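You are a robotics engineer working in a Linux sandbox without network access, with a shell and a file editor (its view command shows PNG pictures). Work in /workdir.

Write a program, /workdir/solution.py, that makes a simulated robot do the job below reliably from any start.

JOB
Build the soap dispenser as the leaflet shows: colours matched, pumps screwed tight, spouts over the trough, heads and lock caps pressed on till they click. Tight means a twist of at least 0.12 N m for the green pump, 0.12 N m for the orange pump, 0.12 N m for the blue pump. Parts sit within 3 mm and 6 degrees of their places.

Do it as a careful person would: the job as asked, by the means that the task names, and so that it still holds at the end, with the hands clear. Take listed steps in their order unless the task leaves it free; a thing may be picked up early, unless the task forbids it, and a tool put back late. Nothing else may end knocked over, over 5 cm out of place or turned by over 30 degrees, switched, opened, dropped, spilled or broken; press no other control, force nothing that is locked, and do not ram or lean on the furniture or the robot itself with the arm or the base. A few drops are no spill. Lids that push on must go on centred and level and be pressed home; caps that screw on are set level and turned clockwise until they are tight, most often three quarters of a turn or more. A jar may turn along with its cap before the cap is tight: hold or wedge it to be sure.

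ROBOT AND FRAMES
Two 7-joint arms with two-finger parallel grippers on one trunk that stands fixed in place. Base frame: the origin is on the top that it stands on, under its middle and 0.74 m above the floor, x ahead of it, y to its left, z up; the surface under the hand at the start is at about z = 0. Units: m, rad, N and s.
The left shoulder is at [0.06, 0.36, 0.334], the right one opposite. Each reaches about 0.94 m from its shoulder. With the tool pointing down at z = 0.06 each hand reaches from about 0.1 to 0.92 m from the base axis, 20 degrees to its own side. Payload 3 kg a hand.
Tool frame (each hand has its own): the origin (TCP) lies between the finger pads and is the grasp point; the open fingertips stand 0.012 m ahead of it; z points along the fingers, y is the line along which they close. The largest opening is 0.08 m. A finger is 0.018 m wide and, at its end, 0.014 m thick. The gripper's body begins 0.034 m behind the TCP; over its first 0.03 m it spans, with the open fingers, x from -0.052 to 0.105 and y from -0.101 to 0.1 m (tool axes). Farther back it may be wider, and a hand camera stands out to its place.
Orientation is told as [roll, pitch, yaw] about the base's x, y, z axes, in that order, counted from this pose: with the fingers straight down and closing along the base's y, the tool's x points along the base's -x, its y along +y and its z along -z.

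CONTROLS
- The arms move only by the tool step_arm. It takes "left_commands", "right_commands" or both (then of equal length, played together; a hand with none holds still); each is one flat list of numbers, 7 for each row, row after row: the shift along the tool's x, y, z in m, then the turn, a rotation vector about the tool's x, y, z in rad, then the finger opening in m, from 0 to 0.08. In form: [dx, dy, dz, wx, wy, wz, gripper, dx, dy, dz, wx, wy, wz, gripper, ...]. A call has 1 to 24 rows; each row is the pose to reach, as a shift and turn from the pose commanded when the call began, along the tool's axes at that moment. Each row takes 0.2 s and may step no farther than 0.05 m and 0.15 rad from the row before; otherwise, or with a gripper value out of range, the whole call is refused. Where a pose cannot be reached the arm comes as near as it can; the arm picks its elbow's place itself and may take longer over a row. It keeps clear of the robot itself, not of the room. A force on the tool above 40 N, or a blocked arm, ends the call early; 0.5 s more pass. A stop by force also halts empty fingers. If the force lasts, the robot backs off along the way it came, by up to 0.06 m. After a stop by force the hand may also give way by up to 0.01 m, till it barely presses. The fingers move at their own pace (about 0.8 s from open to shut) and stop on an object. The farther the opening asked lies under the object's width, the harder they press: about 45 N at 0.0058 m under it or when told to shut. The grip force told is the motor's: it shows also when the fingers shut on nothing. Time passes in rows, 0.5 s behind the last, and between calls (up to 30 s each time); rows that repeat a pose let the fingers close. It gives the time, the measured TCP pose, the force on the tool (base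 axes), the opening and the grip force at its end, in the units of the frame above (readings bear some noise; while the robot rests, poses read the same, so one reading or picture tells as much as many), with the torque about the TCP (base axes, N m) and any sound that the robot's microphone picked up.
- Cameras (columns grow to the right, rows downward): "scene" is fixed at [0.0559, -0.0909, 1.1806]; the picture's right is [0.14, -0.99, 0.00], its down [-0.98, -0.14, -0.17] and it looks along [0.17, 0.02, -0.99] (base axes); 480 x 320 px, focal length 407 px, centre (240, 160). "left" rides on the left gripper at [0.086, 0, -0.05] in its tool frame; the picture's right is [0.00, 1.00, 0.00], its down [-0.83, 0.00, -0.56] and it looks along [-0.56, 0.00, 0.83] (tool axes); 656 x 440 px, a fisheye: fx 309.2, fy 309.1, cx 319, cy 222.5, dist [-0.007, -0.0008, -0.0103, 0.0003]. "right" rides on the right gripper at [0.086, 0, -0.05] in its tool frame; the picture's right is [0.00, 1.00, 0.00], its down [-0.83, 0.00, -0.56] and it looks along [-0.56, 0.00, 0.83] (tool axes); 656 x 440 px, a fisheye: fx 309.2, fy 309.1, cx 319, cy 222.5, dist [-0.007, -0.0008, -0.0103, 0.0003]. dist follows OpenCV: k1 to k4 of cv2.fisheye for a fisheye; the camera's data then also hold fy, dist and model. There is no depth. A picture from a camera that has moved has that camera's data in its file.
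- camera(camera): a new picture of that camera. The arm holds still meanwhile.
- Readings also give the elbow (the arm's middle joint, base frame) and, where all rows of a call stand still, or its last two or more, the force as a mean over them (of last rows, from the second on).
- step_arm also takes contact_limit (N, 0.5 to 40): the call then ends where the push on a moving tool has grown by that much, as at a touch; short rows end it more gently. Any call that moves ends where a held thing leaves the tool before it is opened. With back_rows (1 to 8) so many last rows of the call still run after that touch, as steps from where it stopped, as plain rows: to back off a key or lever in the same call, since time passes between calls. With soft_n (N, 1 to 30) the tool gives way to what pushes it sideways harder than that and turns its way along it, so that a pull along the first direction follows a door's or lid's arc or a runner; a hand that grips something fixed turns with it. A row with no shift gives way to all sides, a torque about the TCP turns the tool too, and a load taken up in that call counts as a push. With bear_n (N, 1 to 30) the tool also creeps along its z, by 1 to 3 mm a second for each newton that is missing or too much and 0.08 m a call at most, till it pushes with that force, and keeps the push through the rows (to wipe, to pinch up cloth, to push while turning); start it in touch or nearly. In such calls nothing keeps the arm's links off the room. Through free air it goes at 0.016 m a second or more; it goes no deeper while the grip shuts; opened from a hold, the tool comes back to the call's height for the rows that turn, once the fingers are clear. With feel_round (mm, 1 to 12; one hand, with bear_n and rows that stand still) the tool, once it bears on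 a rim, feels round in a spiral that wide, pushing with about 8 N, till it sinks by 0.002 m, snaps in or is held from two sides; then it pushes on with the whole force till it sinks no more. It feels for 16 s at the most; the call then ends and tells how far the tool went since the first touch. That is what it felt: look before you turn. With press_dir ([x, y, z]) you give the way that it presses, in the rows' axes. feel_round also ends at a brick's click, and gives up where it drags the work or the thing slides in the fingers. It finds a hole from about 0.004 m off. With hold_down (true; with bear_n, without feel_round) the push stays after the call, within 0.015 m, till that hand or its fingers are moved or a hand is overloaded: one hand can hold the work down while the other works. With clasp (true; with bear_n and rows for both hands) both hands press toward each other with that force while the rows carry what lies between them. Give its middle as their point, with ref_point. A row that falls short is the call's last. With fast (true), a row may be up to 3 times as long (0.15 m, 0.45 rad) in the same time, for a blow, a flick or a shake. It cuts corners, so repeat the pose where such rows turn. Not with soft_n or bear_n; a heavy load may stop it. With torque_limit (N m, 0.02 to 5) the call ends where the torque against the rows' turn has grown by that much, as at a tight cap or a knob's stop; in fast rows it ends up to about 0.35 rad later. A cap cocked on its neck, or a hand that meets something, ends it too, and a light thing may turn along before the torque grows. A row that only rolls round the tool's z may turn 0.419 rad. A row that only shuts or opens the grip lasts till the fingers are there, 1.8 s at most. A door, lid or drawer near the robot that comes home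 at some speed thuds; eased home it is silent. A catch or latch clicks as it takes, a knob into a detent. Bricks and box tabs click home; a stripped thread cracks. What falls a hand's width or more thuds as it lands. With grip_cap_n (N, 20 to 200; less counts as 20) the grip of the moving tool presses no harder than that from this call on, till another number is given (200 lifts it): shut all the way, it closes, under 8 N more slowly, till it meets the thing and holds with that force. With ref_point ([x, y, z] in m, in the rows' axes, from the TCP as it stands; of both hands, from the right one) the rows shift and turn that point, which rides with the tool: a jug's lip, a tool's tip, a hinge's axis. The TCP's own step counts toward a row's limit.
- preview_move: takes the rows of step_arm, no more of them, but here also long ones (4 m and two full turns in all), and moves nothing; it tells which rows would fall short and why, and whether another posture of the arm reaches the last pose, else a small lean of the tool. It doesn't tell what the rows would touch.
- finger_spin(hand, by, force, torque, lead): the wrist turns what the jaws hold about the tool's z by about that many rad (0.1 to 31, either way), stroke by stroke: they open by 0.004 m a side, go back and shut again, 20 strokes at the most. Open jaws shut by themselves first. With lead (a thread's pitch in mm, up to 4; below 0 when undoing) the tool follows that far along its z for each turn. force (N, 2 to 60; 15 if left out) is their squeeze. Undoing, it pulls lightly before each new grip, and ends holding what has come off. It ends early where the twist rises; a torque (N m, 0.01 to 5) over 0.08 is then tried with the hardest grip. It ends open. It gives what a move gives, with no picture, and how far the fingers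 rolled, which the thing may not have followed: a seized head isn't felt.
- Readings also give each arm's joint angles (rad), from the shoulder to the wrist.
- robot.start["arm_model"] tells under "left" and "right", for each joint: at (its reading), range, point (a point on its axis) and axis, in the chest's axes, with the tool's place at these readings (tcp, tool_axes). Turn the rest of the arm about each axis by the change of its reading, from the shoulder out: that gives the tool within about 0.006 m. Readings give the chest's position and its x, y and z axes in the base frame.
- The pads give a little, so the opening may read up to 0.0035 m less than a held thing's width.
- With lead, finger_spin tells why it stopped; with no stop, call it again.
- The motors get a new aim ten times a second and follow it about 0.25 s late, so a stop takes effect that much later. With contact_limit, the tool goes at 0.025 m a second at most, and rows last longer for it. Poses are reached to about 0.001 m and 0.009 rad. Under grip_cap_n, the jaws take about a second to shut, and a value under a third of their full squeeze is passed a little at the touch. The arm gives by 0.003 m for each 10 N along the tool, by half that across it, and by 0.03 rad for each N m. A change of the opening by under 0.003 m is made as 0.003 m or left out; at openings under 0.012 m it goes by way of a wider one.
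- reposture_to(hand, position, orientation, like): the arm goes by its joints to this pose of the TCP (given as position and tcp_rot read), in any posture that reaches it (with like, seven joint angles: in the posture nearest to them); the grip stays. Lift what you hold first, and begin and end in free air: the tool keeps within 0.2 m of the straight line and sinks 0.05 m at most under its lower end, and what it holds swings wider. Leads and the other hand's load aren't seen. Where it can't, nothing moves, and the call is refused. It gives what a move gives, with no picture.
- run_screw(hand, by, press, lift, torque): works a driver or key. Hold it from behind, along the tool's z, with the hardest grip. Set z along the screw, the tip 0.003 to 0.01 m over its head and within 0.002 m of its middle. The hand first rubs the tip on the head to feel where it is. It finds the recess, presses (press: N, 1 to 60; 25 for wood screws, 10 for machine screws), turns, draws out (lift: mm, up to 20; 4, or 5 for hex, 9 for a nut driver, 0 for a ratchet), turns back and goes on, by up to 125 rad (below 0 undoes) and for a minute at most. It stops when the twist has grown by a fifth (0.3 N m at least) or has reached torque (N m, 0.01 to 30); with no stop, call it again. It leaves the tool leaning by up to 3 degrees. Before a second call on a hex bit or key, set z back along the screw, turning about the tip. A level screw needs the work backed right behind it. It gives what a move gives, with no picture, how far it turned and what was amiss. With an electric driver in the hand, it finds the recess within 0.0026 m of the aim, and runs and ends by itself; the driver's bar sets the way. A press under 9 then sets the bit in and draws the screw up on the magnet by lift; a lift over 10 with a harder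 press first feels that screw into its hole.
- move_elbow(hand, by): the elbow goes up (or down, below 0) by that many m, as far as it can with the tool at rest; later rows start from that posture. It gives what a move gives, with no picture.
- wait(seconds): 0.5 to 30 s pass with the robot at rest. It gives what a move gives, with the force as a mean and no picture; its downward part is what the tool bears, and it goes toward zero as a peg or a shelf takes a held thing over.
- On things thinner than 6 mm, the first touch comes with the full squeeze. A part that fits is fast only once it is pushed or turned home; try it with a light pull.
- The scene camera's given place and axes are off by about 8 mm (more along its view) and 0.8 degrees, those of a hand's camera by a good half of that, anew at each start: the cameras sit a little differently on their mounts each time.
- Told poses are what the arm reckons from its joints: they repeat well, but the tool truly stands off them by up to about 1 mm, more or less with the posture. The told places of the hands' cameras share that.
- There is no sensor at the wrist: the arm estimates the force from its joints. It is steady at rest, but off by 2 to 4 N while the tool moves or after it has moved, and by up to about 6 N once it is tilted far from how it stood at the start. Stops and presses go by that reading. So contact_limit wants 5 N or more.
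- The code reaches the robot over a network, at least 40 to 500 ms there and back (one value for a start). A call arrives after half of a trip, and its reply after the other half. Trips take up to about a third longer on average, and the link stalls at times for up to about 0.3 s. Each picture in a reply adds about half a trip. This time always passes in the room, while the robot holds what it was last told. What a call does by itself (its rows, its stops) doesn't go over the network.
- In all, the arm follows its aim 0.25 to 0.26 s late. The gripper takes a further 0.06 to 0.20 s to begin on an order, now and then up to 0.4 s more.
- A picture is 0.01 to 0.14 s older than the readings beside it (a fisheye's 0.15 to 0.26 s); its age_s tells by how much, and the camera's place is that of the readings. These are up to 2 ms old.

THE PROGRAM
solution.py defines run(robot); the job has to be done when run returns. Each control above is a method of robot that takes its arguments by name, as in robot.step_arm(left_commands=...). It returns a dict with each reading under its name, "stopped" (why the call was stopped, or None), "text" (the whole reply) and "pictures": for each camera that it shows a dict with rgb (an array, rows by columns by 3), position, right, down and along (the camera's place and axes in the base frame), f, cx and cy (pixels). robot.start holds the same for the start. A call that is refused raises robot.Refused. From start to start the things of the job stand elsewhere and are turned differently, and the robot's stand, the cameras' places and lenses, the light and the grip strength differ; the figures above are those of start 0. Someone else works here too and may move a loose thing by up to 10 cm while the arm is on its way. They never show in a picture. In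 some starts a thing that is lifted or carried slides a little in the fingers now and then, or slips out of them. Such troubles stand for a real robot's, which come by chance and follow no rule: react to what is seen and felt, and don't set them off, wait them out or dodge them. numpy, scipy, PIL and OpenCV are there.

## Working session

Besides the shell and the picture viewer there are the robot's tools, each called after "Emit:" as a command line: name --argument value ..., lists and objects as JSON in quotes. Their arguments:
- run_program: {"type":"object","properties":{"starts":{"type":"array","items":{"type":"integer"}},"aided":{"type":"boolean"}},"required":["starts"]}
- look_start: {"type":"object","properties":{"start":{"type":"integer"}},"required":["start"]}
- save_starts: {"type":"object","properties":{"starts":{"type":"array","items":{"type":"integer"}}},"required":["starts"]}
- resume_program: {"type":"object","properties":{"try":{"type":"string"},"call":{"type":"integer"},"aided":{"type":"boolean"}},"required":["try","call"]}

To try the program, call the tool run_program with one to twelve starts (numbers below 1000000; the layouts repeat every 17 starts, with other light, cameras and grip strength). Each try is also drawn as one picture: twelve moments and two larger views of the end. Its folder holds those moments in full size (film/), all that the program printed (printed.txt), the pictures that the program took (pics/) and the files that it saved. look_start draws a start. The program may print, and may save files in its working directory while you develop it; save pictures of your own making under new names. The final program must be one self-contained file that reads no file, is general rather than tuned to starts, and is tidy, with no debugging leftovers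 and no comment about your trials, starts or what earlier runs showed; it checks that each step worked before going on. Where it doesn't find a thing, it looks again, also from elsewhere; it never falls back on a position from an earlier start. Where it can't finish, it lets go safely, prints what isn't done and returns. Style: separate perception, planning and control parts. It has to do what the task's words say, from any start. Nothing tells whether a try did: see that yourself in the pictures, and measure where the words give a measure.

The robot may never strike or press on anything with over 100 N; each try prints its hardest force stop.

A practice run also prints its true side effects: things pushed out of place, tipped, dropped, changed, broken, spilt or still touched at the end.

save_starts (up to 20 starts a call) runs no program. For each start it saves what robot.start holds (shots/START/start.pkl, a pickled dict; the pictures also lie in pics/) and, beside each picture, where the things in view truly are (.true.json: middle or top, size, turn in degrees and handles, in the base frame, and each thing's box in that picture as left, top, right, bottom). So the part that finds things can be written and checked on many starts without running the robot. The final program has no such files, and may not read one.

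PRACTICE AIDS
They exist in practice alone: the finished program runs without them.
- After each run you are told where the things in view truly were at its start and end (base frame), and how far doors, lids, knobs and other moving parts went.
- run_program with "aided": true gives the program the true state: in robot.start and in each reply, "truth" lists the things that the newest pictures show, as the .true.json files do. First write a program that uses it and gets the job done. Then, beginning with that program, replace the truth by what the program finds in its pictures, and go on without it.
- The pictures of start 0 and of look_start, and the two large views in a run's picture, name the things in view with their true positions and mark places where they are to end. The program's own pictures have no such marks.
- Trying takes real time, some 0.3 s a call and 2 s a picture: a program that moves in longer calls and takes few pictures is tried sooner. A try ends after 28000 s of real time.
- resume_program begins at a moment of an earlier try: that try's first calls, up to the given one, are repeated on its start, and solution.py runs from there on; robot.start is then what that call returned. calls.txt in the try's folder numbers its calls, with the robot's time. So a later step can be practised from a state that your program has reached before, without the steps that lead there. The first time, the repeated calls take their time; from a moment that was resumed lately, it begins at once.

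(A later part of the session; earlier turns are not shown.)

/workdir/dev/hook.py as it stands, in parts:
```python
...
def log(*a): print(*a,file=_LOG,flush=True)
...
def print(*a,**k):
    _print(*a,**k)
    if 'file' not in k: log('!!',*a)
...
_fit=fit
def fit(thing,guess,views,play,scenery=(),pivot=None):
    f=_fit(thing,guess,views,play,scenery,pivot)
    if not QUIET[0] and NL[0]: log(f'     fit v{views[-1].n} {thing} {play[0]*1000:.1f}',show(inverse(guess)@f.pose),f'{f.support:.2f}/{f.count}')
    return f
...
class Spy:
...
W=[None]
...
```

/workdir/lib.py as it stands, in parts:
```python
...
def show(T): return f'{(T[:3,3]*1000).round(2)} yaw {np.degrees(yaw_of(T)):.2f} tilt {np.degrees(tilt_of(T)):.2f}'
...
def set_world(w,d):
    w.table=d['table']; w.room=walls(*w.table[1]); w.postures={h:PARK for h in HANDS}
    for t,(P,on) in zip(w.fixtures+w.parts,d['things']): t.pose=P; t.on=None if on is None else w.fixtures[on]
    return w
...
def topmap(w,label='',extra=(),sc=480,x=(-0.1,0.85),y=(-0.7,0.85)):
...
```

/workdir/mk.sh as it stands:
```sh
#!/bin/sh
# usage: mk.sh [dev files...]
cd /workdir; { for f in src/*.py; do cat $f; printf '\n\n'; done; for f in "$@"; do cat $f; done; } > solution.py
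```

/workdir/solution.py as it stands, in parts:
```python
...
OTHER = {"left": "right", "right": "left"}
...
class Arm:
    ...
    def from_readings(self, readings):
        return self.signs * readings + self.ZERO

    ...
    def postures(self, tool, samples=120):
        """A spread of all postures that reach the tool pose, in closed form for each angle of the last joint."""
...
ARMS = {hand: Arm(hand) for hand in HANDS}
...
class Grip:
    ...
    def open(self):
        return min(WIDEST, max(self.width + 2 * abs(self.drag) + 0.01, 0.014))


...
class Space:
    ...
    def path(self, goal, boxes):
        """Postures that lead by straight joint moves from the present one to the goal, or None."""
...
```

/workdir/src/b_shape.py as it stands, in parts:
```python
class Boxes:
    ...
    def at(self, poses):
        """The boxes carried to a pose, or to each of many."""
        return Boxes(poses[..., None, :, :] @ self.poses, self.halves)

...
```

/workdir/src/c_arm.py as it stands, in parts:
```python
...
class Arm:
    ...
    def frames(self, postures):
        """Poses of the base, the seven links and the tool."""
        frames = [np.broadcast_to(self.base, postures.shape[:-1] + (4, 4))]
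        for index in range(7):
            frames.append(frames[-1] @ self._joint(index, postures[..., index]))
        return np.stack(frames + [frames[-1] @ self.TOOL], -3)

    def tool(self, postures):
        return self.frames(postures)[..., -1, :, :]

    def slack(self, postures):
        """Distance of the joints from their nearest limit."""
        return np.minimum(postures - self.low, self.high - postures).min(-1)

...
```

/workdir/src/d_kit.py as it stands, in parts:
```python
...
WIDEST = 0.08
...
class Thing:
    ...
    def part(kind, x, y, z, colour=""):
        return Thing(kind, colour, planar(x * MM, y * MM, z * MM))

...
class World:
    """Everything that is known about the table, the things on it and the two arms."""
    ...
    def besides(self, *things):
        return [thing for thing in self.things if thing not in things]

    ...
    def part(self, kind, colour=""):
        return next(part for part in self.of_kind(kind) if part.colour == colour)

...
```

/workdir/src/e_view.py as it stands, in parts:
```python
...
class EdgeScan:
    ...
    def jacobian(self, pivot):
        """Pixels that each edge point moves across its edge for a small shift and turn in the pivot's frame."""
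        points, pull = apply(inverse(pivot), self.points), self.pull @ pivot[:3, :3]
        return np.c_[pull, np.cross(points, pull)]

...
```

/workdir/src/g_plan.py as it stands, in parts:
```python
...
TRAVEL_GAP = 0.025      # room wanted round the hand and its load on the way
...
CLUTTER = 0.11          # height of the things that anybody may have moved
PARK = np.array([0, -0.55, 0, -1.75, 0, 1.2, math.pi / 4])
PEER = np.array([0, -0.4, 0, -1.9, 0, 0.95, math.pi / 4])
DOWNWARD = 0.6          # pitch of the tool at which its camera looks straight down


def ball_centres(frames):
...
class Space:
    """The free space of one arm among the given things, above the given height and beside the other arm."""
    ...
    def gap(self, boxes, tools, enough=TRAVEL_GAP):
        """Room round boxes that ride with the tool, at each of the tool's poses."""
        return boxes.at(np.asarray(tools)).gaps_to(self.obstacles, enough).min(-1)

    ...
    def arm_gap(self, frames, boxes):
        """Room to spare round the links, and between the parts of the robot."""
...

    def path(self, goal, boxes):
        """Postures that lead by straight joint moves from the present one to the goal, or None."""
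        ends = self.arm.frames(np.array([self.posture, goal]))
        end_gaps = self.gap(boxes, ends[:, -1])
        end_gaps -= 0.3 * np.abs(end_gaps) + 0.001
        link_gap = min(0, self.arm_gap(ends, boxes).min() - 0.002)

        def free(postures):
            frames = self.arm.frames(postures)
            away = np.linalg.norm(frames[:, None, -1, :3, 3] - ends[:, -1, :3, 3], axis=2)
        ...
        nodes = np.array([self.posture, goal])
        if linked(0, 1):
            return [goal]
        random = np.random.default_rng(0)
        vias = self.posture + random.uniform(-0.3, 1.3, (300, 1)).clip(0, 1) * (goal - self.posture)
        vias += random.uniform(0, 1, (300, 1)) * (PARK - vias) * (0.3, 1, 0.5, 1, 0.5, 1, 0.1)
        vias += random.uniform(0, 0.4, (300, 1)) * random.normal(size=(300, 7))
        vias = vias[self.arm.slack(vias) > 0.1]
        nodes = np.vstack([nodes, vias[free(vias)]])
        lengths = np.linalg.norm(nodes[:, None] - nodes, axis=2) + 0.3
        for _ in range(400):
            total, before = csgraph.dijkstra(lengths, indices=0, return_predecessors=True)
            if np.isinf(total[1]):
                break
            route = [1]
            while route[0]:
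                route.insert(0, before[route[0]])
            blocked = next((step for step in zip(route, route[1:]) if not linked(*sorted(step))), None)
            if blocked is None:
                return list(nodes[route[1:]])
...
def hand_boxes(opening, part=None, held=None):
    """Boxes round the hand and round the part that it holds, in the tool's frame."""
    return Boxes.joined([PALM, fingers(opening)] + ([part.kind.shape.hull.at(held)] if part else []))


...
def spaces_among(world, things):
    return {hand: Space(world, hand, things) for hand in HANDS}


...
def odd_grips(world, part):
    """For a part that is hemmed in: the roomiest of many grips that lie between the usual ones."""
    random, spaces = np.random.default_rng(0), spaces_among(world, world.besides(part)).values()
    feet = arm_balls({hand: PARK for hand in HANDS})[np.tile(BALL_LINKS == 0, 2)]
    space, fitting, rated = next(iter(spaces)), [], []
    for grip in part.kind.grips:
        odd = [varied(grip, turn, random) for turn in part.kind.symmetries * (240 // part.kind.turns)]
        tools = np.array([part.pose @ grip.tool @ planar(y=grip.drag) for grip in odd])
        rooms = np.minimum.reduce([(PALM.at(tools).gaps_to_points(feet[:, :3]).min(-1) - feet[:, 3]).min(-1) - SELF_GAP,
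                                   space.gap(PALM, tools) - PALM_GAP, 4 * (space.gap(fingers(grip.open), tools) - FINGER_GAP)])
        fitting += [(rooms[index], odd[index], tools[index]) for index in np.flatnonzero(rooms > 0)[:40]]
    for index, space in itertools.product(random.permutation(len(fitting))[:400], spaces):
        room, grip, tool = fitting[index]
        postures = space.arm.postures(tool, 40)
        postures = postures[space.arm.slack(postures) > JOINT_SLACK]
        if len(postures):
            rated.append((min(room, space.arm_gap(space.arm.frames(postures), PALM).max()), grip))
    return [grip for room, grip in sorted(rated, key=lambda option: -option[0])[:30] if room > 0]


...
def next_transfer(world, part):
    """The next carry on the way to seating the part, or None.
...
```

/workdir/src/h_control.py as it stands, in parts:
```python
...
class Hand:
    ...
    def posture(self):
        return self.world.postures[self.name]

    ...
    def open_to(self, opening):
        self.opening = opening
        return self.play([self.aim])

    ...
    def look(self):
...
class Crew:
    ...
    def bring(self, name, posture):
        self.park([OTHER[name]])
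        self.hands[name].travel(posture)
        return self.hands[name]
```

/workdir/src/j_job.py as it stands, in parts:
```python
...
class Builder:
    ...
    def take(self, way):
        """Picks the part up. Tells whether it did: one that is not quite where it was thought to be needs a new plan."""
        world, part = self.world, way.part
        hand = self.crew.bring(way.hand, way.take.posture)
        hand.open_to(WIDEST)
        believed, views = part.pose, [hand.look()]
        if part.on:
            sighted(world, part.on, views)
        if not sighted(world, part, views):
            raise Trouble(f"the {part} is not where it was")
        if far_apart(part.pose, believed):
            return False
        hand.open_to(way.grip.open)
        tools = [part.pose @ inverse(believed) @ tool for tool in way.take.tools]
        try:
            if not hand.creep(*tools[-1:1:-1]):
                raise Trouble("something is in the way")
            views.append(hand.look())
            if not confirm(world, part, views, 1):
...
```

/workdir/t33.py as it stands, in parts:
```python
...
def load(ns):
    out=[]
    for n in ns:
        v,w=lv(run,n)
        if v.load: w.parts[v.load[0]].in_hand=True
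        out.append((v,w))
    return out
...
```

```bash
cd /workdir && python - <<'E'
import re
s=open('dev/hook.py').read()
s=s.replace("""def fit(thing,guess,views,play,scenery=(),pivot=None):
    f=_fit(thing,guess,views,play,scenery,pivot)""","""def fit(thing,guess,views,play,*a,**k):
    f=_fit(thing,guess,views,play,*a,**k)""")
open('dev/hook.py','w').write(s)
E
./mk.sh dev/hook.py && python -c "
import os; os.chdir('/tmp')
import sys; sys.path.insert(0,'/workdir')
import solution; print('ok')"; ls runs | tail -5; df -h /workdir | tail -1; du -sh runs
```

```text
ok
027_start41
027_start42
027_start43
027_start44
027_start45
/dev/vda        252G  3.5G   78G   5% /
2.0G	runs
```

Emit:
run_program --starts '[46]' --aided true

```text
start 46: the program ran to its end; ended at 1106 s after 524 calls; force stops 0; side effects: none; picture: runs/028_start46/film.png
truly, at the start (base frame, m): dispenser stand middle [0.28, -0.239, 0.054], turned -85.0 degrees; green square bottle middle [0.254, -0.053, 0.051], turned 15.0 degrees; green name plate middle [0.083, -0.098, 0.022], turned -99.0 degrees; orange square bottle middle [0.395, 0.16, 0.051], turned -103.0 degrees; orange name plate middle [0.093, -0.029, 0.022], turned -99.0 degrees; blue square bottle middle [0.302, 0.187, 0.051], turned -36.0 degrees; blue name plate middle [0.104, 0.04, 0.022], turned -99.0 degrees; lock bar middle [0.424, -0.221, 0.015], turned -95.0 degrees; drip trough middle [0.486, 0.036, 0.009], turned -101.0 degrees; green pump middle [0.369, -0.576, 0.076], turned -94.0 degrees; green pump head middle [0.128, -0.19, 0.01], turned 173.0 degrees; orange pump middle [0.378, -0.436, 0.076], turned -94.0 degrees; orange pump head middle [0.476, -0.511, 0.01], turned 141.0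 degrees; blue pump middle [0.374, -0.506, 0.076], turned -94.0 degrees; blue pump head middle [0.361, -0.707, 0.01], turned -172.0 degrees; lock cap middle [0.461, -0.381, 0.01], turned -127.0 degrees
truly, at the end (base frame, m): dispenser stand middle [0.279, -0.239, 0.054], turned -85.0 degrees; green square bottle middle [0.254, -0.053, 0.051], turned 15.0 degrees; green name plate middle [0.265, -0.173, 0.026], turned -85.0 degrees; orange square bottle middle [0.395, 0.16, 0.051], turned -103.0 degrees; orange name plate middle [0.271, -0.24, 0.026], turned -85.0 degrees; blue square bottle middle [0.302, 0.187, 0.051], turned -36.0 degrees; blue name plate middle [0.104, 0.04, 0.022], turned -99.0 degrees; lock bar middle [0.581, 0.29, 0.003], turned -45.0 degrees; drip trough middle [0.486, 0.036, 0.009], turned -101.0 degrees; green pump middle [0.369, -0.576, 0.076], turned -94.0 degrees; green pump head middle [0.128, -0.19, 0.01], turned 173.0 degrees; orange pump middle [0.378, -0.436, 0.076], turned -94.0 degrees; orange pump head middle [0.476, -0.511, 0.01], turned 141.0 degrees; blue pump middle [0.374, -0.506, 0.076], turned -94.0 degrees; blue pump head middle [0.361, -0.707, 0.01], turned -172.0 degrees; lock cap middle [0.461, -0.381, 0.01], turned -127.0 degrees
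blue name plate: the left arm finds no free path
blue name plate: the left arm finds no free path
blue name plate: the left arm finds no free path
blue name plate: the left arm finds no free path
blue name plate: the left arm finds no free path
blue name plate: the left arm finds no free path
blue name plate: the left arm finds no free path
not done: blue name plate, trough, green bottle, orange bottle, blue bottle, lock bar, lock cap, lock cap, green pump, orange pump, blue pump, green pump head, orange pump head, blue pump head
```

```bash
cd /workdir && cut -c1-260 runs/028_start46/log.txt | head -120
```

```text
cal 8 0.79 [0.6 -1.2 -0.3|0.4 0.7 -0.4]
cal 8 0.83 [2.8 1.9 -4.9|0.1 -0.2 0.2]
locate 1 12 doubt [] moved ['leaflet[550.0 -248.6 1.6|47.5 -47.8 -80.7]']
== t=184.9 cpu=48 take lock bar left grip#0 0.0+0.1+0.4 RELAY [580.0 290.0 0.0|0.0 0.0 -45.0]
     fit v33 bar rest 3.0 [0.0 0.0 0.0|0.0 0.0 0.0] 0.00/0
     fit v33 lock bar 3.0 [0.6 -0.3 0.5|0.0 0.0 0.1] 0.94/281
     fit v33 lock bar 1.0 [0.1 -0.0 0.2|0.0 0.0 0.0] 0.94/280
       lock bar True T[-1.2, 0.0, -1.5] yaw0.3 tilt0/0
     fit v34 lock bar 1.0 [-0.1 -0.1 -0.1|0.0 0.0 0.0] 0.90/545
       lock bar True T[-1.1, 0.1, -1.4] yaw0.3 tilt0/0
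   took True w=0.0454
     fit v35 lock bar 0.5 [1.2 -0.2 -0.3|-0.1 -0.3 -0.1] 0.66/192
     fit v35 lock bar 4.0 [1.3 -0.2 -0.4|-0.1 -0.3 -0.1] 0.66/192
   hand v35 before T[0.8, -0.1, -1.0] yaw0.0 tilt0/0 after T[-0.3, 0.1, -0.7] yaw0.1 tilt0/0 d=[1.2 -0.2 -0.3|-0.1 -0.3 -0.1]
     fit v36 lock bar 0.5 [-0.7 0.1 0.1|0.1 -0.0 0.0] 0.59/191
     fit v36 lock bar 4.0 [-1.0 0.1 0.1|0.1 -0.1 0.0] 0.75/191
   hand v36 before T[-0.6, -0.2, -0.7] yaw0.0 tilt0/0 after T[0.1, -0.2, -0.7] yaw-0.0 tilt0/0 d=[-0.7 0.1 0.1|0.1 -0.0 0.0]
   miss [[0.4, 0.1], [0.4, 0.1]]
     t=258.7 z=14.1 F=[ 0.5 -0.5  1. ] Tz=0.17 w=0.0454  stopped in row 4 (left hand): the force on the tool changed by as much as was asked; the commanded pose now lies on the row's line, as far along as th 
     fit v37 lock bar 3.0 [0.9 0.5 0.6|0.0 0.0 0.1] 0.87/331
     fit v37 lock bar 1.0 [-0.4 -0.0 0.4|0.0 0.0 -0.0] 0.93/326
       lock bar True T[0.2, 0.3, -1.0] yaw-0.1 tilt0/0
== t=265.1 cpu=59 take green name plate left grip#0 0.0+0.5+0.3 
     fit v38 plate holder 3.0 [-0.6 -1.3 0.0|0.0 0.0 0.3] 0.99/183
     fit v38 plate holder 1.0 [-0.0 -0.0 0.0|0.0 0.0 -0.0] 0.99/184
     fit v38 green name plate 3.0 [-1.0 0.1 -0.1|0.0 0.0 -0.7] 0.85/108
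     fit v38 green name plate 1.0 [0.1 -0.0 -0.1|0.0 0.0 -0.0] 0.85/108
       green name plate True T[1.1, 0.5, -0.3] yaw-0.0 tilt0/0
     fit v39 green name plate 1.0 [0.2 -0.1 -0.0|0.0 0.0 0.5] 0.85/214
       green name plate True T[0.9, 0.6, -0.3] yaw-0.5 tilt0/0
   took True w=0.003
     fit v40 green name plate 0.5 [0.1 -0.2 -0.1|0.0 -0.2 0.2] 0.48/66
     fit v40 green name plate 4.0 [2.2 -0.3 -0.6|-0.0 -1.7 0.7] 0.83/66
   hand v40 before T[0.8, -0.1, -0.2] yaw0.1 tilt0/0 after T[0.8, 0.1, -0.2] yaw-0.1 tilt0/0 d=[0.1 -0.2 -0.1|0.0 -0.2 0.2]
     fit v40 stand 3.0 [0.7 1.0 -0.6|0.0 0.0 0.2] 0.88/554
     fit v40 stand 1.0 [-0.0 0.0 -0.1|0.0 0.0 0.0] 0.87/554
       stand True T[-0.5, -0.3, 0.4] yaw0.1 tilt0/0
     fit v41 green name plate 0.5 [-0.1 -0.0 -0.1|0.3 -0.0 0.2] 0.73/68
     fit v41 green name plate 4.0 [0.6 0.2 1.4|0.3 -2.4 0.5] 0.75/68
   hand v41 before T[0.9, 0.8, -1.2] yaw-0.1 tilt0/0 after T[0.9, 0.9, -1.1] yaw-0.3 tilt0/0 d=[-0.1 -0.0 -0.1|0.3 -0.0 0.2]
     fit v41 stand 1.0 [-0.5 0.0 0.7|0.0 0.0 -0.0] 0.73/464
       stand True T[0.0, -0.3, -0.2] yaw0.1 tilt0/0
   miss [[0.8, -0.1], [0.9, -0.0]]
     t=320.2 z=53.7 F=[-0.4  0.5  2.3] Tz=0.02 w=0.003  stopped in row 3 (left hand): the force on the tool changed by as much as was asked; the commanded pose now lies on the row's line, as far along as th 
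   touch [-0.4 -0.6 8.5|-0.4 -0.3 -0.0]
     t=327.4 z=44.6 F=[0.  0.1 1.9] Tz=0.15 w=0.003  stopped in row 5 (left hand): it sank and bears again, or is held from two sides; the commanded pose is now the measured one 
     feel: clock: 327.4 left_position: [0.2633, -0.1744, 0.0446] left_tcp_rot: [-0.04, 0.002, 1.647] left_contact_force: [0.0, 0.1, 1.9] left_mean force: [-0.36, -0.22, 9.45] left_torque: [-0.01, -0.05, 0.15] left_gripper_width: 0.003 left_gripper_force: 41.7 
   seated [-0.7 0.3 -0.6|-2.0 -0.0 -0.1] fast=False
== t=332.5 cpu=68 take orange name plate right grip#32 2.9+0.7+0.5 
     fit v42 plate holder 3.0 [-0.5 0.8 0.1|0.0 0.0 -0.4] 0.99/167
     fit v42 plate holder 1.0 [-0.0 0.0 0.1|0.0 0.0 -0.0] 0.99/167
     fit v42 orange name plate 3.0 [0.2 0.2 -0.0|0.0 0.0 0.1] 0.90/64
     fit v42 orange name plate 1.0 [0.0 -0.0 -0.0|0.0 0.0 -0.0] 0.90/64
       orange name plate True T[0.2, -0.4, -0.6] yaw-0.5 tilt0/0
     fit v43 orange name plate 1.0 [0.4 -0.1 -0.0|0.0 0.0 0.3] 0.87/128
       orange name plate True T[-0.2, -0.3, -0.6] yaw-0.8 tilt0/0
   took True w=0.0429
     fit v44 orange name plate 0.5 [-0.2 0.3 -0.1|0.4 0.1 -0.1] 0.94/97
     fit v44 orange name plate 4.0 [-0.3 0.4 -0.3|0.7 0.2 -0.4] 0.90/98
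   hand v44 before T[-0.1, 0.8, -0.6] yaw0.1 tilt0/0 after T[0.1, 0.7, -0.6] yaw0.2 tilt0/1 d=[-0.2 0.3 -0.1|0.4 0.1 -0.1]
     fit v44 stand 3.0 [-0.4 -1.2 -0.3|0.0 0.0 -0.2] 0.81/690
     fit v44 stand 1.0 [0.0 0.0 -0.1|0.0 0.0 -0.0] 0.81/690
       stand True T[0.3, -0.1, 0.1] yaw0.3 tilt0/0
     fit v45 orange name plate 0.5 [0.0 -0.1 0.0|0.0 -0.0 -0.1] 0.99/98
     fit v45 orange name plate 4.0 [0.0 -0.1 0.1|0.0 -0.0 -0.1] 0.98/97
   hand v45 before T[-0.0, 0.6, -0.5] yaw0.2 tilt0/0 after T[-0.0, 0.7, -0.5] yaw0.3 tilt0/0 d=[0.0 -0.1 0.0|0.0 -0.0 -0.1]
     fit v45 stand 1.0 [0.1 0.2 0.7|0.0 0.0 -0.1] 0.68/467
       stand True T[0.3, -0.3, -0.6] yaw0.3 tilt0/0
   miss [[-0.2, -0.2], [-0.2, -0.2]]
     t=389.3 z=48.2 F=[ 0.1 -0.2 -1.7] Tz=0.04 w=0.0429  stopped in row 5 (right hand): the force on the tool changed by as much as was asked; the commanded pose now lies on the row's line, as far along as t 
   touch [0.5 -0.0 -0.7|0.1 -0.0 -0.0]
   seated [0.5 -0.0 -0.7|0.1 -0.0 -0.0] fast=False
== t=394.2 cpu=86 take blue name plate left grip#3 0.6+1.8+0.4 
!! blue name plate: the left arm finds no free path
locate 2 12 doubt [] moved []
== t=494.1 cpu=119 take blue name plate left grip#3 0.6+1.8+0.4 
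!! blue name plate: the left arm finds no free path
locate 3 12 doubt [] moved []
== t=595.9 cpu=149 take blue name plate left grip#3 0.6+1.8+0.4 
!! blue name plate: the left arm finds no free path
locate 4 12 doubt [] moved []
== t=699.3 cpu=181 take blue name plate left grip#3 0.6+1.8+0.4 
!! blue name plate: the left arm finds no free path
locate 5 12 doubt [] moved ['lock cap[460.9 -380.9 0.4|0.0 0.0 0.0]']
== t=800.4 cpu=210 take blue name plate left grip#3 0.6+1.8+0.4 
!! blue name plate: the left arm finds no free path
locate 6 12 doubt [] moved []
== t=900.8 cpu=239 take blue name plate left grip#3 0.6+1.8+0.4 
!! blue name plate: the left arm finds no free path
locate 7 12 doubt [] moved []
== t=998.9 cpu=267 take blue name plate left grip#3 0.6+1.8+0.4 
!! blue name plate: the left arm finds no free path
locate 8 12 doubt [] moved []
!! not done: blue name plate, trough, green bottle, orange bottle, blue bottle, lock bar, lock cap, lock cap, green pump, orange pump, blue pump, green pump head, orange pump head, blue pump head
```

```bash
cd /workdir && cat lib.py && cat t21.py t23.py t40.py
```

```text
import glob,pickle,time,sys,warnings
import numpy as np
for _f in sorted(glob.glob('/workdir/src/*.py')): exec(compile(open(_f).read(),_f,'exec'))
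DEBUG=False
np.set_printoptions(precision=4,suppress=True,linewidth=170)
BASEBALLS=np.array([(0.06,y,z,0.08) for y in(-.36,.36) for z in(0.05,0.14,0.22,0.3)])
def told(p):
    T=np.eye(4); T[:3,:3]=Rotation.from_matrix(np.c_[p['right'],p['down'],p['along']]).as_matrix(); T[:3,3]=p['position']; return T
def oldview(run,n,mount=None,opening=0.08):
    d=pickle.load(open(f'{run}/{n}.pkl','rb')); p=d['pic']; tool=np.eye(4); tool[:3,3],tool[:3,:3]=d['pose']
    M=np.eye(4); M[:3,:3]=np.c_[(0,1,0),(-0.8267,0,-0.5627),(-0.5627,0,0.8267)]; M[:3,:3]=Rotation.from_matrix(M[:3,:3]).as_matrix(); M[:3,3]=(0.086,0,-0.05)
    v=View(p,told(p)@inverse(M),opening,Camera(M,None) if mount is None else mount,BASEBALLS); v.rgb=p['rgb']
    if v.camera.table_tint is None: v.camera.table_tint=mode_tint(v)
    v.x=0; v.name=n; v.truth=d.get('truth'); return v
def show(T): return f'{(T[:3,3]*1000).round(2)} yaw {np.degrees(yaw_of(T)):.2f} tilt {np.degrees(tilt_of(T)):.2f}'
def overlay(items,size=(480,360),cols=4,name='pics/a.png',pad=12,whole=False):
    """items: (view,[(kind,pose)...],scenery,label)"""
    ims=[]
    for v,things,scen,label in items:
        uvs=[v.project(EdgeScan(k,P,v,scen,2).points) for k,P in things]; uv=np.vstack(uvs+[np.zeros((0,2))])
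        if not len(uv) or whole: lo,hi=np.array([0,0.]),np.array([656,440.])
        else: lo,hi=uv.min(0)-pad,uv.max(0)+pad
        sc=min(size[0]/(hi-lo)[0],size[1]/(hi-lo)[1]); c=(lo+hi)/2
        M=np.array([[-sc,0,size[0]/2+sc*c[0]],[0,-sc,size[1]/2+sc*c[1]]])
        im=cv2.warpAffine(v.rgb,M,size,flags=cv2.INTER_CUBIC); im=(255*(im/255.)**0.7).astype(np.uint8)
        for u,col in zip(uvs,itertools.cycle([(255,0,60),(255,255,0),(0,255,255)])):
            for q in u@M[:,:2].T+M[:,2]: cv2.circle(im,(int(q[0]*16),int(q[1]*16)),12,col,-1,cv2.LINE_AA,4)
        cv2.putText(im,label,(3,14),0,0.5,(255,255,0)); ims.append(im)
    cols=min(cols,len(ims))
    while len(ims)%cols: ims.append(ims[0]*0)
    cv2.imwrite(name,np.vstack([np.hstack(ims[i:i+cols]) for i in range(0,len(ims),cols)])[...,::-1])

def mode_tint(v):
    t=v.raw_tint[20:-20:3,100:-100:3].reshape(-1,2); c=np.median(t,0)
    for r in(0.1,0.06,0.04,0.03,0.03): c=t[np.linalg.norm(t-c,axis=1)<r].mean(0)
    return c

def views_of(f,told=False):
    cams={}; V=[]
    for d in pickle.load(open(f,'rb')):
        cam=cams.setdefault(d['hand'],Camera(d['told'] if told else d['mount'],d['tint']))
        v=View(d['pic'],d['tool'],0.08,cam,d['balls']); v.rgb=d['pic']['rgb']; v.side=d['hand']; V.append(v)
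    return V

def survey_views(run):
    cams={}; out={}
    for f in ('mid','cal_left','cal_right','high'):
        out[f]=[]
        for d in pickle.load(open(f'{run}/{f}.pkl','rb')):
            cam=cams.setdefault(d['hand'],Camera(d['mount'],d['tint']))
            if f.startswith('cal'): cam.mount=d['mount']
            v=View(d['pic'],d['tool'],0.08,cam,d['balls']); v.rgb=d['pic']['rgb']; v.side=d['hand']; out[f].append(v)
    return out
def srun(i): return sorted(glob.glob(f'runs/02[0-2]_start{i}/mid.pkl'))[-1][:-8]
def set_world(w,d):
    w.table=d['table']; w.room=walls(*w.table[1]); w.postures={h:PARK for h in HANDS}
    for t,(P,on) in zip(w.fixtures+w.parts,d['things']): t.pose=P; t.on=None if on is None else w.fixtures[on]
    return w
def mkviews(L):
    cams={}; V=[]
    for d in L:
        v=View(d['pic'],d['tool'],d.get('opening',0.08),cams.setdefault(d['hand'],Camera(d['mount'],d['tint'])),d['balls']); v.rgb=d['pic']['rgb']; v.side=d['hand']; V.append(v)
    return V
def wdict(w): return dict(table=w.table,things=[(t.pose,None if t.on is None else w.fixtures.index(t.on)) for t in w.fixtures+w.parts])
Ls=pickle.load(open('/workdir/layouts.pkl','rb'))
def err(i,t):
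    o=[]
    if t.pose is None: return (999,0)
    for k,c,P in Ls[i%17]:
        if k==t.kind.name and c==t.colour:
            D=inverse(P)@t.pose; o.append((np.linalg.norm(D[:3,3])*1000,0 if t.kind.turns==ROUND else np.degrees(wrap(yaw_of(D),2*math.pi/t.kind.turns))))
    return min(o) if o else (-1,0)
def errs(i,w): return ' '.join(f'{t}!{e[0]:.0f}/{e[1]:.0f}' for t in w.fixtures+w.parts for e in[err(i,t)] if e[0]>2.5 or abs(e[1])>2.5)
def found(i): return set_world(World(),pickle.load(open(f'/workdir/found{i}.pkl','rb')))
BGR={'green':(60,160,60),'orange':(0,130,255),'blue':(220,100,30),'wood':(120,170,200),'grey':(110,110,110)}
def topmap(w,label='',extra=(),sc=480,x=(-0.1,0.85),y=(-0.7,0.85)):
    im=np.full((int((x[1]-x[0])*sc),int((y[1]-y[0])*sc),3),255,np.uint8)
    def px(P): return np.c_[(y[1]-P[:,1])*sc,(x[1]-P[:,0])*sc]
    def draw(B,col,fill=True):
        for c in B.corners():
            h=cv2.convexHull((px(c)*16).astype(np.int32))
            cv2.fillConvexPoly(im,h,col,cv2.LINE_AA,4) if fill else cv2.polylines(im,[h],True,col,1,cv2.LINE_AA,4)
    draw(w.room,(220,220,220)); draw(ROBOT_FITTINGS,(200,200,200))
    for s in(-1,1): cv2.circle(im,tuple(px(np.array([[0.06,0.36*s]]))[0].astype(int)),int(0.07*sc),(150,150,150),1)
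    for t in w.things: draw(t.hull,BGR[t.tint] if t.kind not in(BAR,TROUGH,CAP) else (200,0,200),t.kind is not LEAFLET and t.kind is not STAND)
    for B,col in extra: draw(B,col,False)
    cv2.putText(im,label,(3,16),0,0.6,(0,0,0)); return im
def sheet(ims,cols=2,name='pics/a.png'):
    ims=list(ims)
    while len(ims)%cols: ims.append(ims[0]*0)
    cv2.imwrite(name,np.vstack([np.hstack(ims[i:i+cols]) for i in range(0,len(ims),cols)]))
def orthoview(v,c,half,z,px=500):
    g=np.linspace(half,-half,px); P=np.stack([c[0]+g[:,None]+0*g,c[1]+g[None,:]+0*g[:,None],z+0*g[:,None]+0*g],-1)
    im=cv2.remap(v.rgb,v.project(P).astype(np.float32),None,cv2.INTER_CUBIC); im=(255*(im/255.)**0.8).astype(np.uint8)[...,::-1].copy()
    for a in np.arange(-1,1,0.05):
        for ax in (0,1):
            k=int(round((c[ax]+half-a)/(2*half)*(px-1)))
            if 0<=k<px:
                s=im[k] if ax==0 else im[:,k]; s[::6]=(0,255,255)
                cv2.putText(im,f'{a*1000:.0f}',(0,k) if ax==0 else (k,10),0,0.35,(0,255,255))
    return im
def wire(v,B,im,col=(0,255,255),sc=1):
    for c in B.corners():
        for i in range(8):
            for b in (1,2,4):
                if not i&b:
                    P=np.linspace(c[i],c[i|b],40); ok=apply(inverse(v.pose),P)[:,2]>0.01; u=v.project(P)[ok]*sc
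                    if len(u)>1: cv2.polylines(im,[(u*16).astype(np.int32)],False,col,1,cv2.LINE_AA,4)
    return im
def bright(v,sc=1): return cv2.resize((255*(v.rgb/255.)**0.7).astype(np.uint8)[...,::-1],None,fx=sc,fy=sc,interpolation=cv2.INTER_CUBIC)

def lv(run,n):
    """a logged view and the world at that time"""
    d=pickle.load(open(f'{run}/v{n}.pkl','rb')); w=set_world(World(),d['world'])
    for k in d['world'].get('in_hand',[]): w.parts[k].in_hand=True
    load=d['load'] and w.parts[d['load'][0]].kind.shape.hull.at(d['load'][1])
    v=View(d['pic'],d['tool'],d['opening'],Camera(d['mount'],d['tint']),d['balls'],load); v.rgb=d['pic']['rgb']; v.side=d['hand']; v.load=d['load']; v.n=n
    return v,w
def crop(v,point,half=60,size=400,label='',draw=()):
    c=v.project(np.array([point]))[0]; sc=size/(2*half)
    M=np.array([[-sc,0,size/2+sc*c[0]],[0,-sc,size/2+sc*c[1]]])
    im=cv2.warpAffine(v.rgb,M,(size,size),flags=cv2.INTER_CUBIC); im=(255*(im/255.)**0.7).astype(np.uint8)[...,::-1].copy()
    for pts,col in draw:
        for q in v.project(pts)@M[:,:2].T+M[:,2]: cv2.circle(im,(int(q[0]*16),int(q[1]*16)),12,col,-1,cv2.LINE_AA,4)
    cv2.putText(im,label,(3,14),0,0.5,(0,255,255)); return im
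from lib import *
for i in map(int,sys.argv[1:]):
    w=found(i); out=[]; t=time.time()
    if i in (6,13):
        for c,P in zip(w.of_kind(CAP),[P for k,c,P in Ls[i] if k=='lock cap']): c.pose=P
    for p in w.parts:
        for k in range(4):
            T=next_transfer(w,p)
            nm=lambda p:p.kind.name.split()[-1][:4]
            if not T: out.append(nm(p)+':NONE'); break
            out.append((nm(p) if T.seats else 'RELAY-'+nm(T.part))+f":{T.hand[0]}{T.grip.cost:.1f}+{T.take.cost:.1f}+{T.leave.cost:.1f}"*bool(T.cost>2.5 or not T.seats))
            T.part.pose=T.leave.place; T.part.on=None
            if T.seats: break
        p.pose=w.goal(p); p.on=w.stand
    print(i,' '.join(out),round(time.time()-t),flush=True)
from lib import *
import collections
def why(w,p,place,rise,hand):
    S=Space(w,hand,w.besides(p)); C=collections.Counter(); bestgap=(-1,)
    for k,g in enumerate(p.kind.grips):
        held=inverse(g.tool)
        if PALM.gaps_to(p.kind.shape.hull.at(held), 0.01).min() < PALM_GAP: continue
        for pl in [x@g.tool@planar(y=g.drag)@held for x in alike(p,place)]:
            tool=pl@g.tool; a=S.gap(PALM,[tool],0.02)[0]; b=S.gap(fingers(g.open),[tool],0.01)[0]
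            bestgap=max(bestgap,(round(min(a-PALM_GAP,b-FINGER_GAP),4),k,round(a,4),round(b,4)))
            if a<PALM_GAP: C['palm']+=1; continue
            if b<FINGER_GAP: C['finger']+=1; continue
            Q=S.arm.postures(tool); Q=Q[S.arm.slack(Q)>JOINT_SLACK]
            if not len(Q): C['ik']+=1; continue
            gp=S.arm_gap(S.arm.frames(Q),hand_boxes(g.open,p,held)).max()
            if gp<0: C['arm']+=1; C['armgap']=max(C.get('armgap',-999),round(gp*1000)); continue
            C['ok' if visit(S,p,[pl],held,g.open,rise) else 'way']+=1
    return dict(C),tuple(map(float,bestgap))
for i,k in eval(sys.argv[1]):
    w=found(i); p=w.parts[k]
    if i in (6,13):
        for c,P in zip(w.of_kind(CAP),[P for k,c,P in Ls[i] if k=='lock cap']): c.pose=P
    for q in w.parts[:k]: q.pose=w.goal(q); q.on=w.stand
    print(i,p,(p.pose[:3,3]*1000).round())
    for h in HANDS: print('    ',h,why(w,p,p.pose,p.kind.lift,h))
from lib import *
for run in sys.argv[1:]:
    i=int(run.split('start')[1]); d=pickle.load(open(f'{run}/locate1.pkl','rb')); V=mkviews(d['views']); w=set_world(World(),d['before']); t=time.time()
    w.leaflet.pose=planar(*w.leaflet.pose[:2,3],0,yaw_of(w.leaflet.pose))@LEAFLET.rests[0]
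    D=locate(w,V); print(run,[str(x) for x in D],errs(i,w),[(c.pose[:2,3]*1000).round().tolist() for c in w.of_kind(CAP) if c.pose is not None],show(w.leaflet.pose),round(time.time()-t),flush=True)
```

```bash
cd /workdir && cat > t41.py <<'E'
from lib import *
d=pickle.load(open('runs/028_start46/locate2.pkl','rb')); w=set_world(World(),d['after'])
p=w.parts[2]; way=next_transfer(w,p); print(way.hand,way.cost,way.take.posture,[show(t) for t in way.take.tools])
for above in (CLUTTER,0):
    S=Space(w,way.hand,w.things,above); boxes=hand_boxes(0.08)
    fr=S.arm.frames(way.take.posture[None])
    print(S.gap(boxes,fr[:,-1]),S.arm_gap(fr,boxes),S.arm.slack(way.take.posture))
    t=time.time(); print(S.path(way.take.posture,boxes),time.time()-t)
    Q=np.linspace(PARK,way.take.posture,30); F=S.arm.frames(Q); print((S.gap(boxes,F[:,-1])*1000).round(),(S.arm_gap(F,boxes)*1000).round())
cv2.imwrite('pics/a.png',topmap(w,'',[(hand_boxes(0.08).at(way.take.tools[-1]),(0,0,255))]))
E
python t41.py
```

```text
left 2.7915689655346614 [ 1.4967  0.21   -2.6058 -2.7713  2.5678  3.3857  1.9416] ['[103.44  40.54  44.98] yaw -98.50 tilt 156.00', '[103.44  40.54  58.98] yaw -98.50 tilt 156.00', '[105.84  56.63  95.52] yaw -98.50 tilt 156.00', '[105.84  56.63 172.12] yaw -98.50 tilt 156.00']
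[0.025] [0.0565] 0.25623732569977076
None 4.8202738761901855
[25. 25. 25. 25. 25. 25. 25. 25. 25. 25. 25. 25. 25. 25. 25. 25. 25. 25. 25. 25. 25. 25. 25. 25. 25. 25. 25. 25.  8. 25.] [21. 21. 21. 22. 22. 23. 24. 26. 27. 28. 30. 32. 34. 36. 38. 41. 44. 46. 49. 52. 55. 58. 61. 65. 68. 72. 66. 60. 54. 48.]
[0.025] [0.0565] 0.25623732569977076
None 5.3117592334747314
[25. 25. 25. 25. 25. 25. 25. 25. 25. 25. 25. 25. 25. 25. 25. 25. 25. 25. 25. 25. 25. 25. 25. 25. 25. 25. 25. 25.  8. 25.] [21. 21. 21. 22. 22. 23. 24. 26. 27. 28. 30. 32. 34. 36. 38. 41. 44. 46. 49. 52. 55. 58. 61. 65. 68. 72. 66. 60. 54. 48.]
```

View /workdir/pics/a.png

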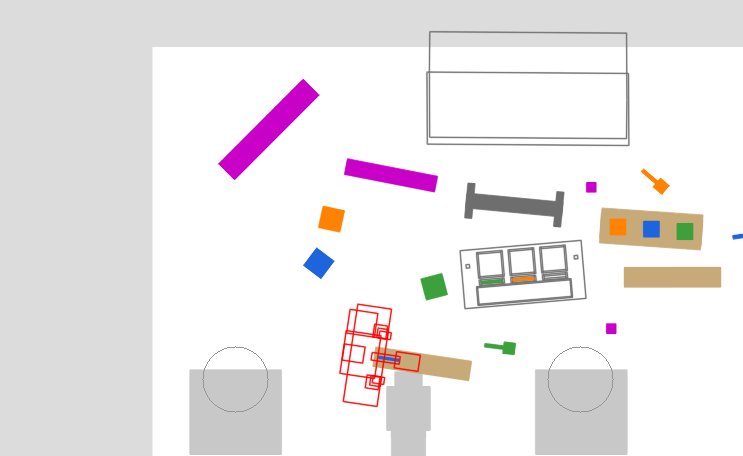

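```bash
cd /workdir && cat > t42.py <<'E'
from lib import *
d=pickle.load(open('runs/028_start46/locate2.pkl','rb')); w=set_world(World(),d['after'])
goal=np.array([ 1.4967,0.21,-2.6058,-2.7713,2.5678,3.3857,1.9416])
S=Space(w,'left',w.things,0); boxes=hand_boxes(0.08); self=S
ends = self.arm.frames(np.array([self.posture, goal]))
end_gaps = self.gap(boxes, ends[:, -1]); end_gaps -= 0.3 * np.abs(end_gaps) + 0.001
link_gap = min(0, self.arm_gap(ends, boxes).min() - 0.002)
def free(postures):
    frames = self.arm.frames(postures)
    away = np.linalg.norm(frames[:, None, -1, :3, 3] - ends[:, -1, :3, 3], axis=2)
    wanted = np.minimum((end_gaps + 0.1 * away).min(1), TRAVEL_GAP - 0.001)
    return (self.gap(boxes, frames[:, -1]) > wanted) & (self.arm_gap(frames, boxes) > link_gap)
def linked(a,b):
    return free(np.linspace(a,b,2 + int(np.abs(a-b).sum() / 0.04))).all()
random = np.random.default_rng(0)
vias = self.posture + random.uniform(-0.3, 1.3, (300, 1)).clip(0, 1) * (goal - self.posture)
vias += random.uniform(0, 1, (300, 1)) * (PARK - vias) * (0.3, 1, 0.5, 1, 0.5, 1, 0.1)
vias += random.uniform(0, 0.4, (300, 1)) * random.normal(size=(300, 7))
vias = vias[self.arm.slack(vias) > 0.1]; print(len(vias)); vias=vias[free(vias)]; print(len(vias))
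a=np.array([linked(v,goal) for v in vias]); b=np.array([linked(PARK,v) for v in vias]); print(a.sum(),b.sum(),(a&b).sum())
print(S.arm.tool(np.linspace(PARK,goal,30))[-8:,:3,3])
E
python t42.py
```

```text
292
229
0 222 0
[[ 0.3687 -0.0274  0.2024]
 [ 0.3252 -0.032   0.1931]
 [ 0.2817 -0.0309  0.1861]
 [ 0.2396 -0.024   0.1812]
 [ 0.1999 -0.0113  0.1777]
 [ 0.1638  0.0067  0.1753]
 [ 0.1322  0.0296  0.1735]
 [ 0.1058  0.0566  0.1721]]
```

```bash
cd /workdir && python - <<'E'
s=open('src/g_plan.py').read()
old=s[s.index("        random = np.random.default_rng(0)\n        vias = self.posture"):s.index("        nodes = np.vstack([nodes, vias[free(vias)]])")]
s=s.replace(old,"        vias = self.detours(goal)\n")
s=s.replace('''    def path(self, goal, boxes):
''','''    def detours(self, goal):
        """Random postures through which a path may lead: beside the straight way, and with the tool near its ends."""
        ends = np.array([self.posture, goal])
        vias = ends[0] + RANDOM.uniform(-0.3, 1.3, (250, 1)).clip(0, 1) * (ends[1] - ends[0])
        vias += RANDOM.uniform(0, 1, (250, 1)) * (PARK - vias) * (0.3, 1, 0.5, 1, 0.5, 1, 0.1)
        vias += RANDOM.uniform(0, 0.4, (250, 1)) * RANDOM.normal(size=(250, 7))
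        joint_steps = np.linalg.pinv(self.arm.jacobian(self.arm.frames(ends)), 0.03)[..., :3]
        near_ends = ends[:, None] + RANDOM.normal((0, 0, 0.05), 0.08, (2, 40, 3)) @ joint_steps.swapaxes(1, 2)
        vias = np.vstack([vias, *near_ends])
        return vias[self.arm.slack(vias) > 0.08]

    def path(self, goal, boxes):
''')
s=s.replace("for _ in range(400):\n            total","for _ in range(700):\n            total")
s=s.replace("DOWNWARD = 0.6          # pitch of the tool at which its camera looks straight down\n","DOWNWARD = 0.6          # pitch of the tool at which its camera looks straight down\nRANDOM = np.random.default_rng(0)\n")
s=s.replace('''    random, spaces = np.random.default_rng(0), spaces_among(world, world.besides(part)).values()
''','''    random, spaces = np.random.default_rng(0), spaces_among(world, world.besides(part)).values()
''')
open('src/g_plan.py','w').write(s)
s=open('src/j_job.py').read()
s=s.replace('''        hand = self.crew.bring(way.hand, way.take.posture)
        hand.open_to(WIDEST)
        believed, views = part.pose, [hand.look()]
''','''        try:
            hand = self.crew.bring(way.hand, way.take.posture)
        except Trouble:
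            part.failed.add((way.hand, way.grip))
            raise
        hand.open_to(WIDEST)
        believed, views = part.pose, [hand.look()]
''')
open('src/j_job.py','w').write(s)
E
python t41.py | cut -c1-250; grep -n "refuses" runs/027_start*/log.txt | cut -c1-400
```

```text
left 2.7915689655346614 [ 1.4967  0.21   -2.6058 -2.7713  2.5678  3.3857  1.9416] ['[103.44  40.54  44.98] yaw -98.50 tilt 156.00', '[103.44  40.54  58.98] yaw -98.50 tilt 156.00', '[105.84  56.63  95.52] yaw -98.50 tilt 156.00', '[105.84  56.63 172.
[0.025] [0.0565] 0.25623732569977076
[array([ 1.5479,  0.2299, -2.55  , -2.7306,  2.6266,  3.4637,  1.9806]), array([ 1.4967,  0.21  , -2.6058, -2.7713,  2.5678,  3.3857,  1.9416])] 1.745293140411377
[25. 25. 25. 25. 25. 25. 25. 25. 25. 25. 25. 25. 25. 25. 25. 25. 25. 25. 25. 25. 25. 25. 25. 25. 25. 25. 25. 25.  8. 25.] [21. 21. 21. 22. 22. 23. 24. 26. 27. 28. 30. 32. 34. 36. 38. 41. 44. 46. 49. 52. 55. 58. 61. 65. 68. 72. 66. 60. 54. 48.]
[0.025] [0.0565] 0.25623732569977076
[array([ 1.5688,  0.2064, -2.5313, -2.701 ,  2.6478,  3.4837,  1.9934]), array([ 1.4967,  0.21  , -2.6058, -2.7713,  2.5678,  3.3857,  1.9416])] 2.42702317237854
[25. 25. 25. 25. 25. 25. 25. 25. 25. 25. 25. 25. 25. 25. 25. 25. 25. 25. 25. 25. 25. 25. 25. 25. 25. 25. 25. 25.  8. 25.] [21. 21. 21. 22. 22. 23. 24. 26. 27. 28. 30. 32. 34. 36. 38. 41. 44. 46. 49. 52. 55. 58. 61. 65. 68. 72. 66. 60. 54. 48.]
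runs/027_start35/log.txt:1:!! a view is left out: the left arm refuses its path: it found no way there; nothing moved
runs/027_start35/log.txt:2:!! a view is left out: the left arm refuses its path: it found no way there; nothing moved
runs/027_start40/log.txt:1:!! a view is left out: the left arm refuses its path: it found no way there; nothing moved
```

```bash
cd /workdir && cat >> dev/hook.py <<'E'
def _rp(s,**k):
    try: return s._r.reposture_to(**k)
    except s._r.Refused as e:
        log('   REFUSED',k['hand'],'from',W[0].postures[k['hand']].round(3).tolist(),'to',ARMS[k['hand']].from_readings(np.array(k['like'])).round(3).tolist(),'other',W[0].postures[OTHER[k['hand']]].round(2).tolist(),e); raise
Spy.reposture_to=_rp
E
./mk.sh dev/hook.py && python -c "
import os; os.chdir('/tmp')
import sys; sys.path.insert(0,'/workdir')
import solution; print('ok')"
```

```text
ok
```

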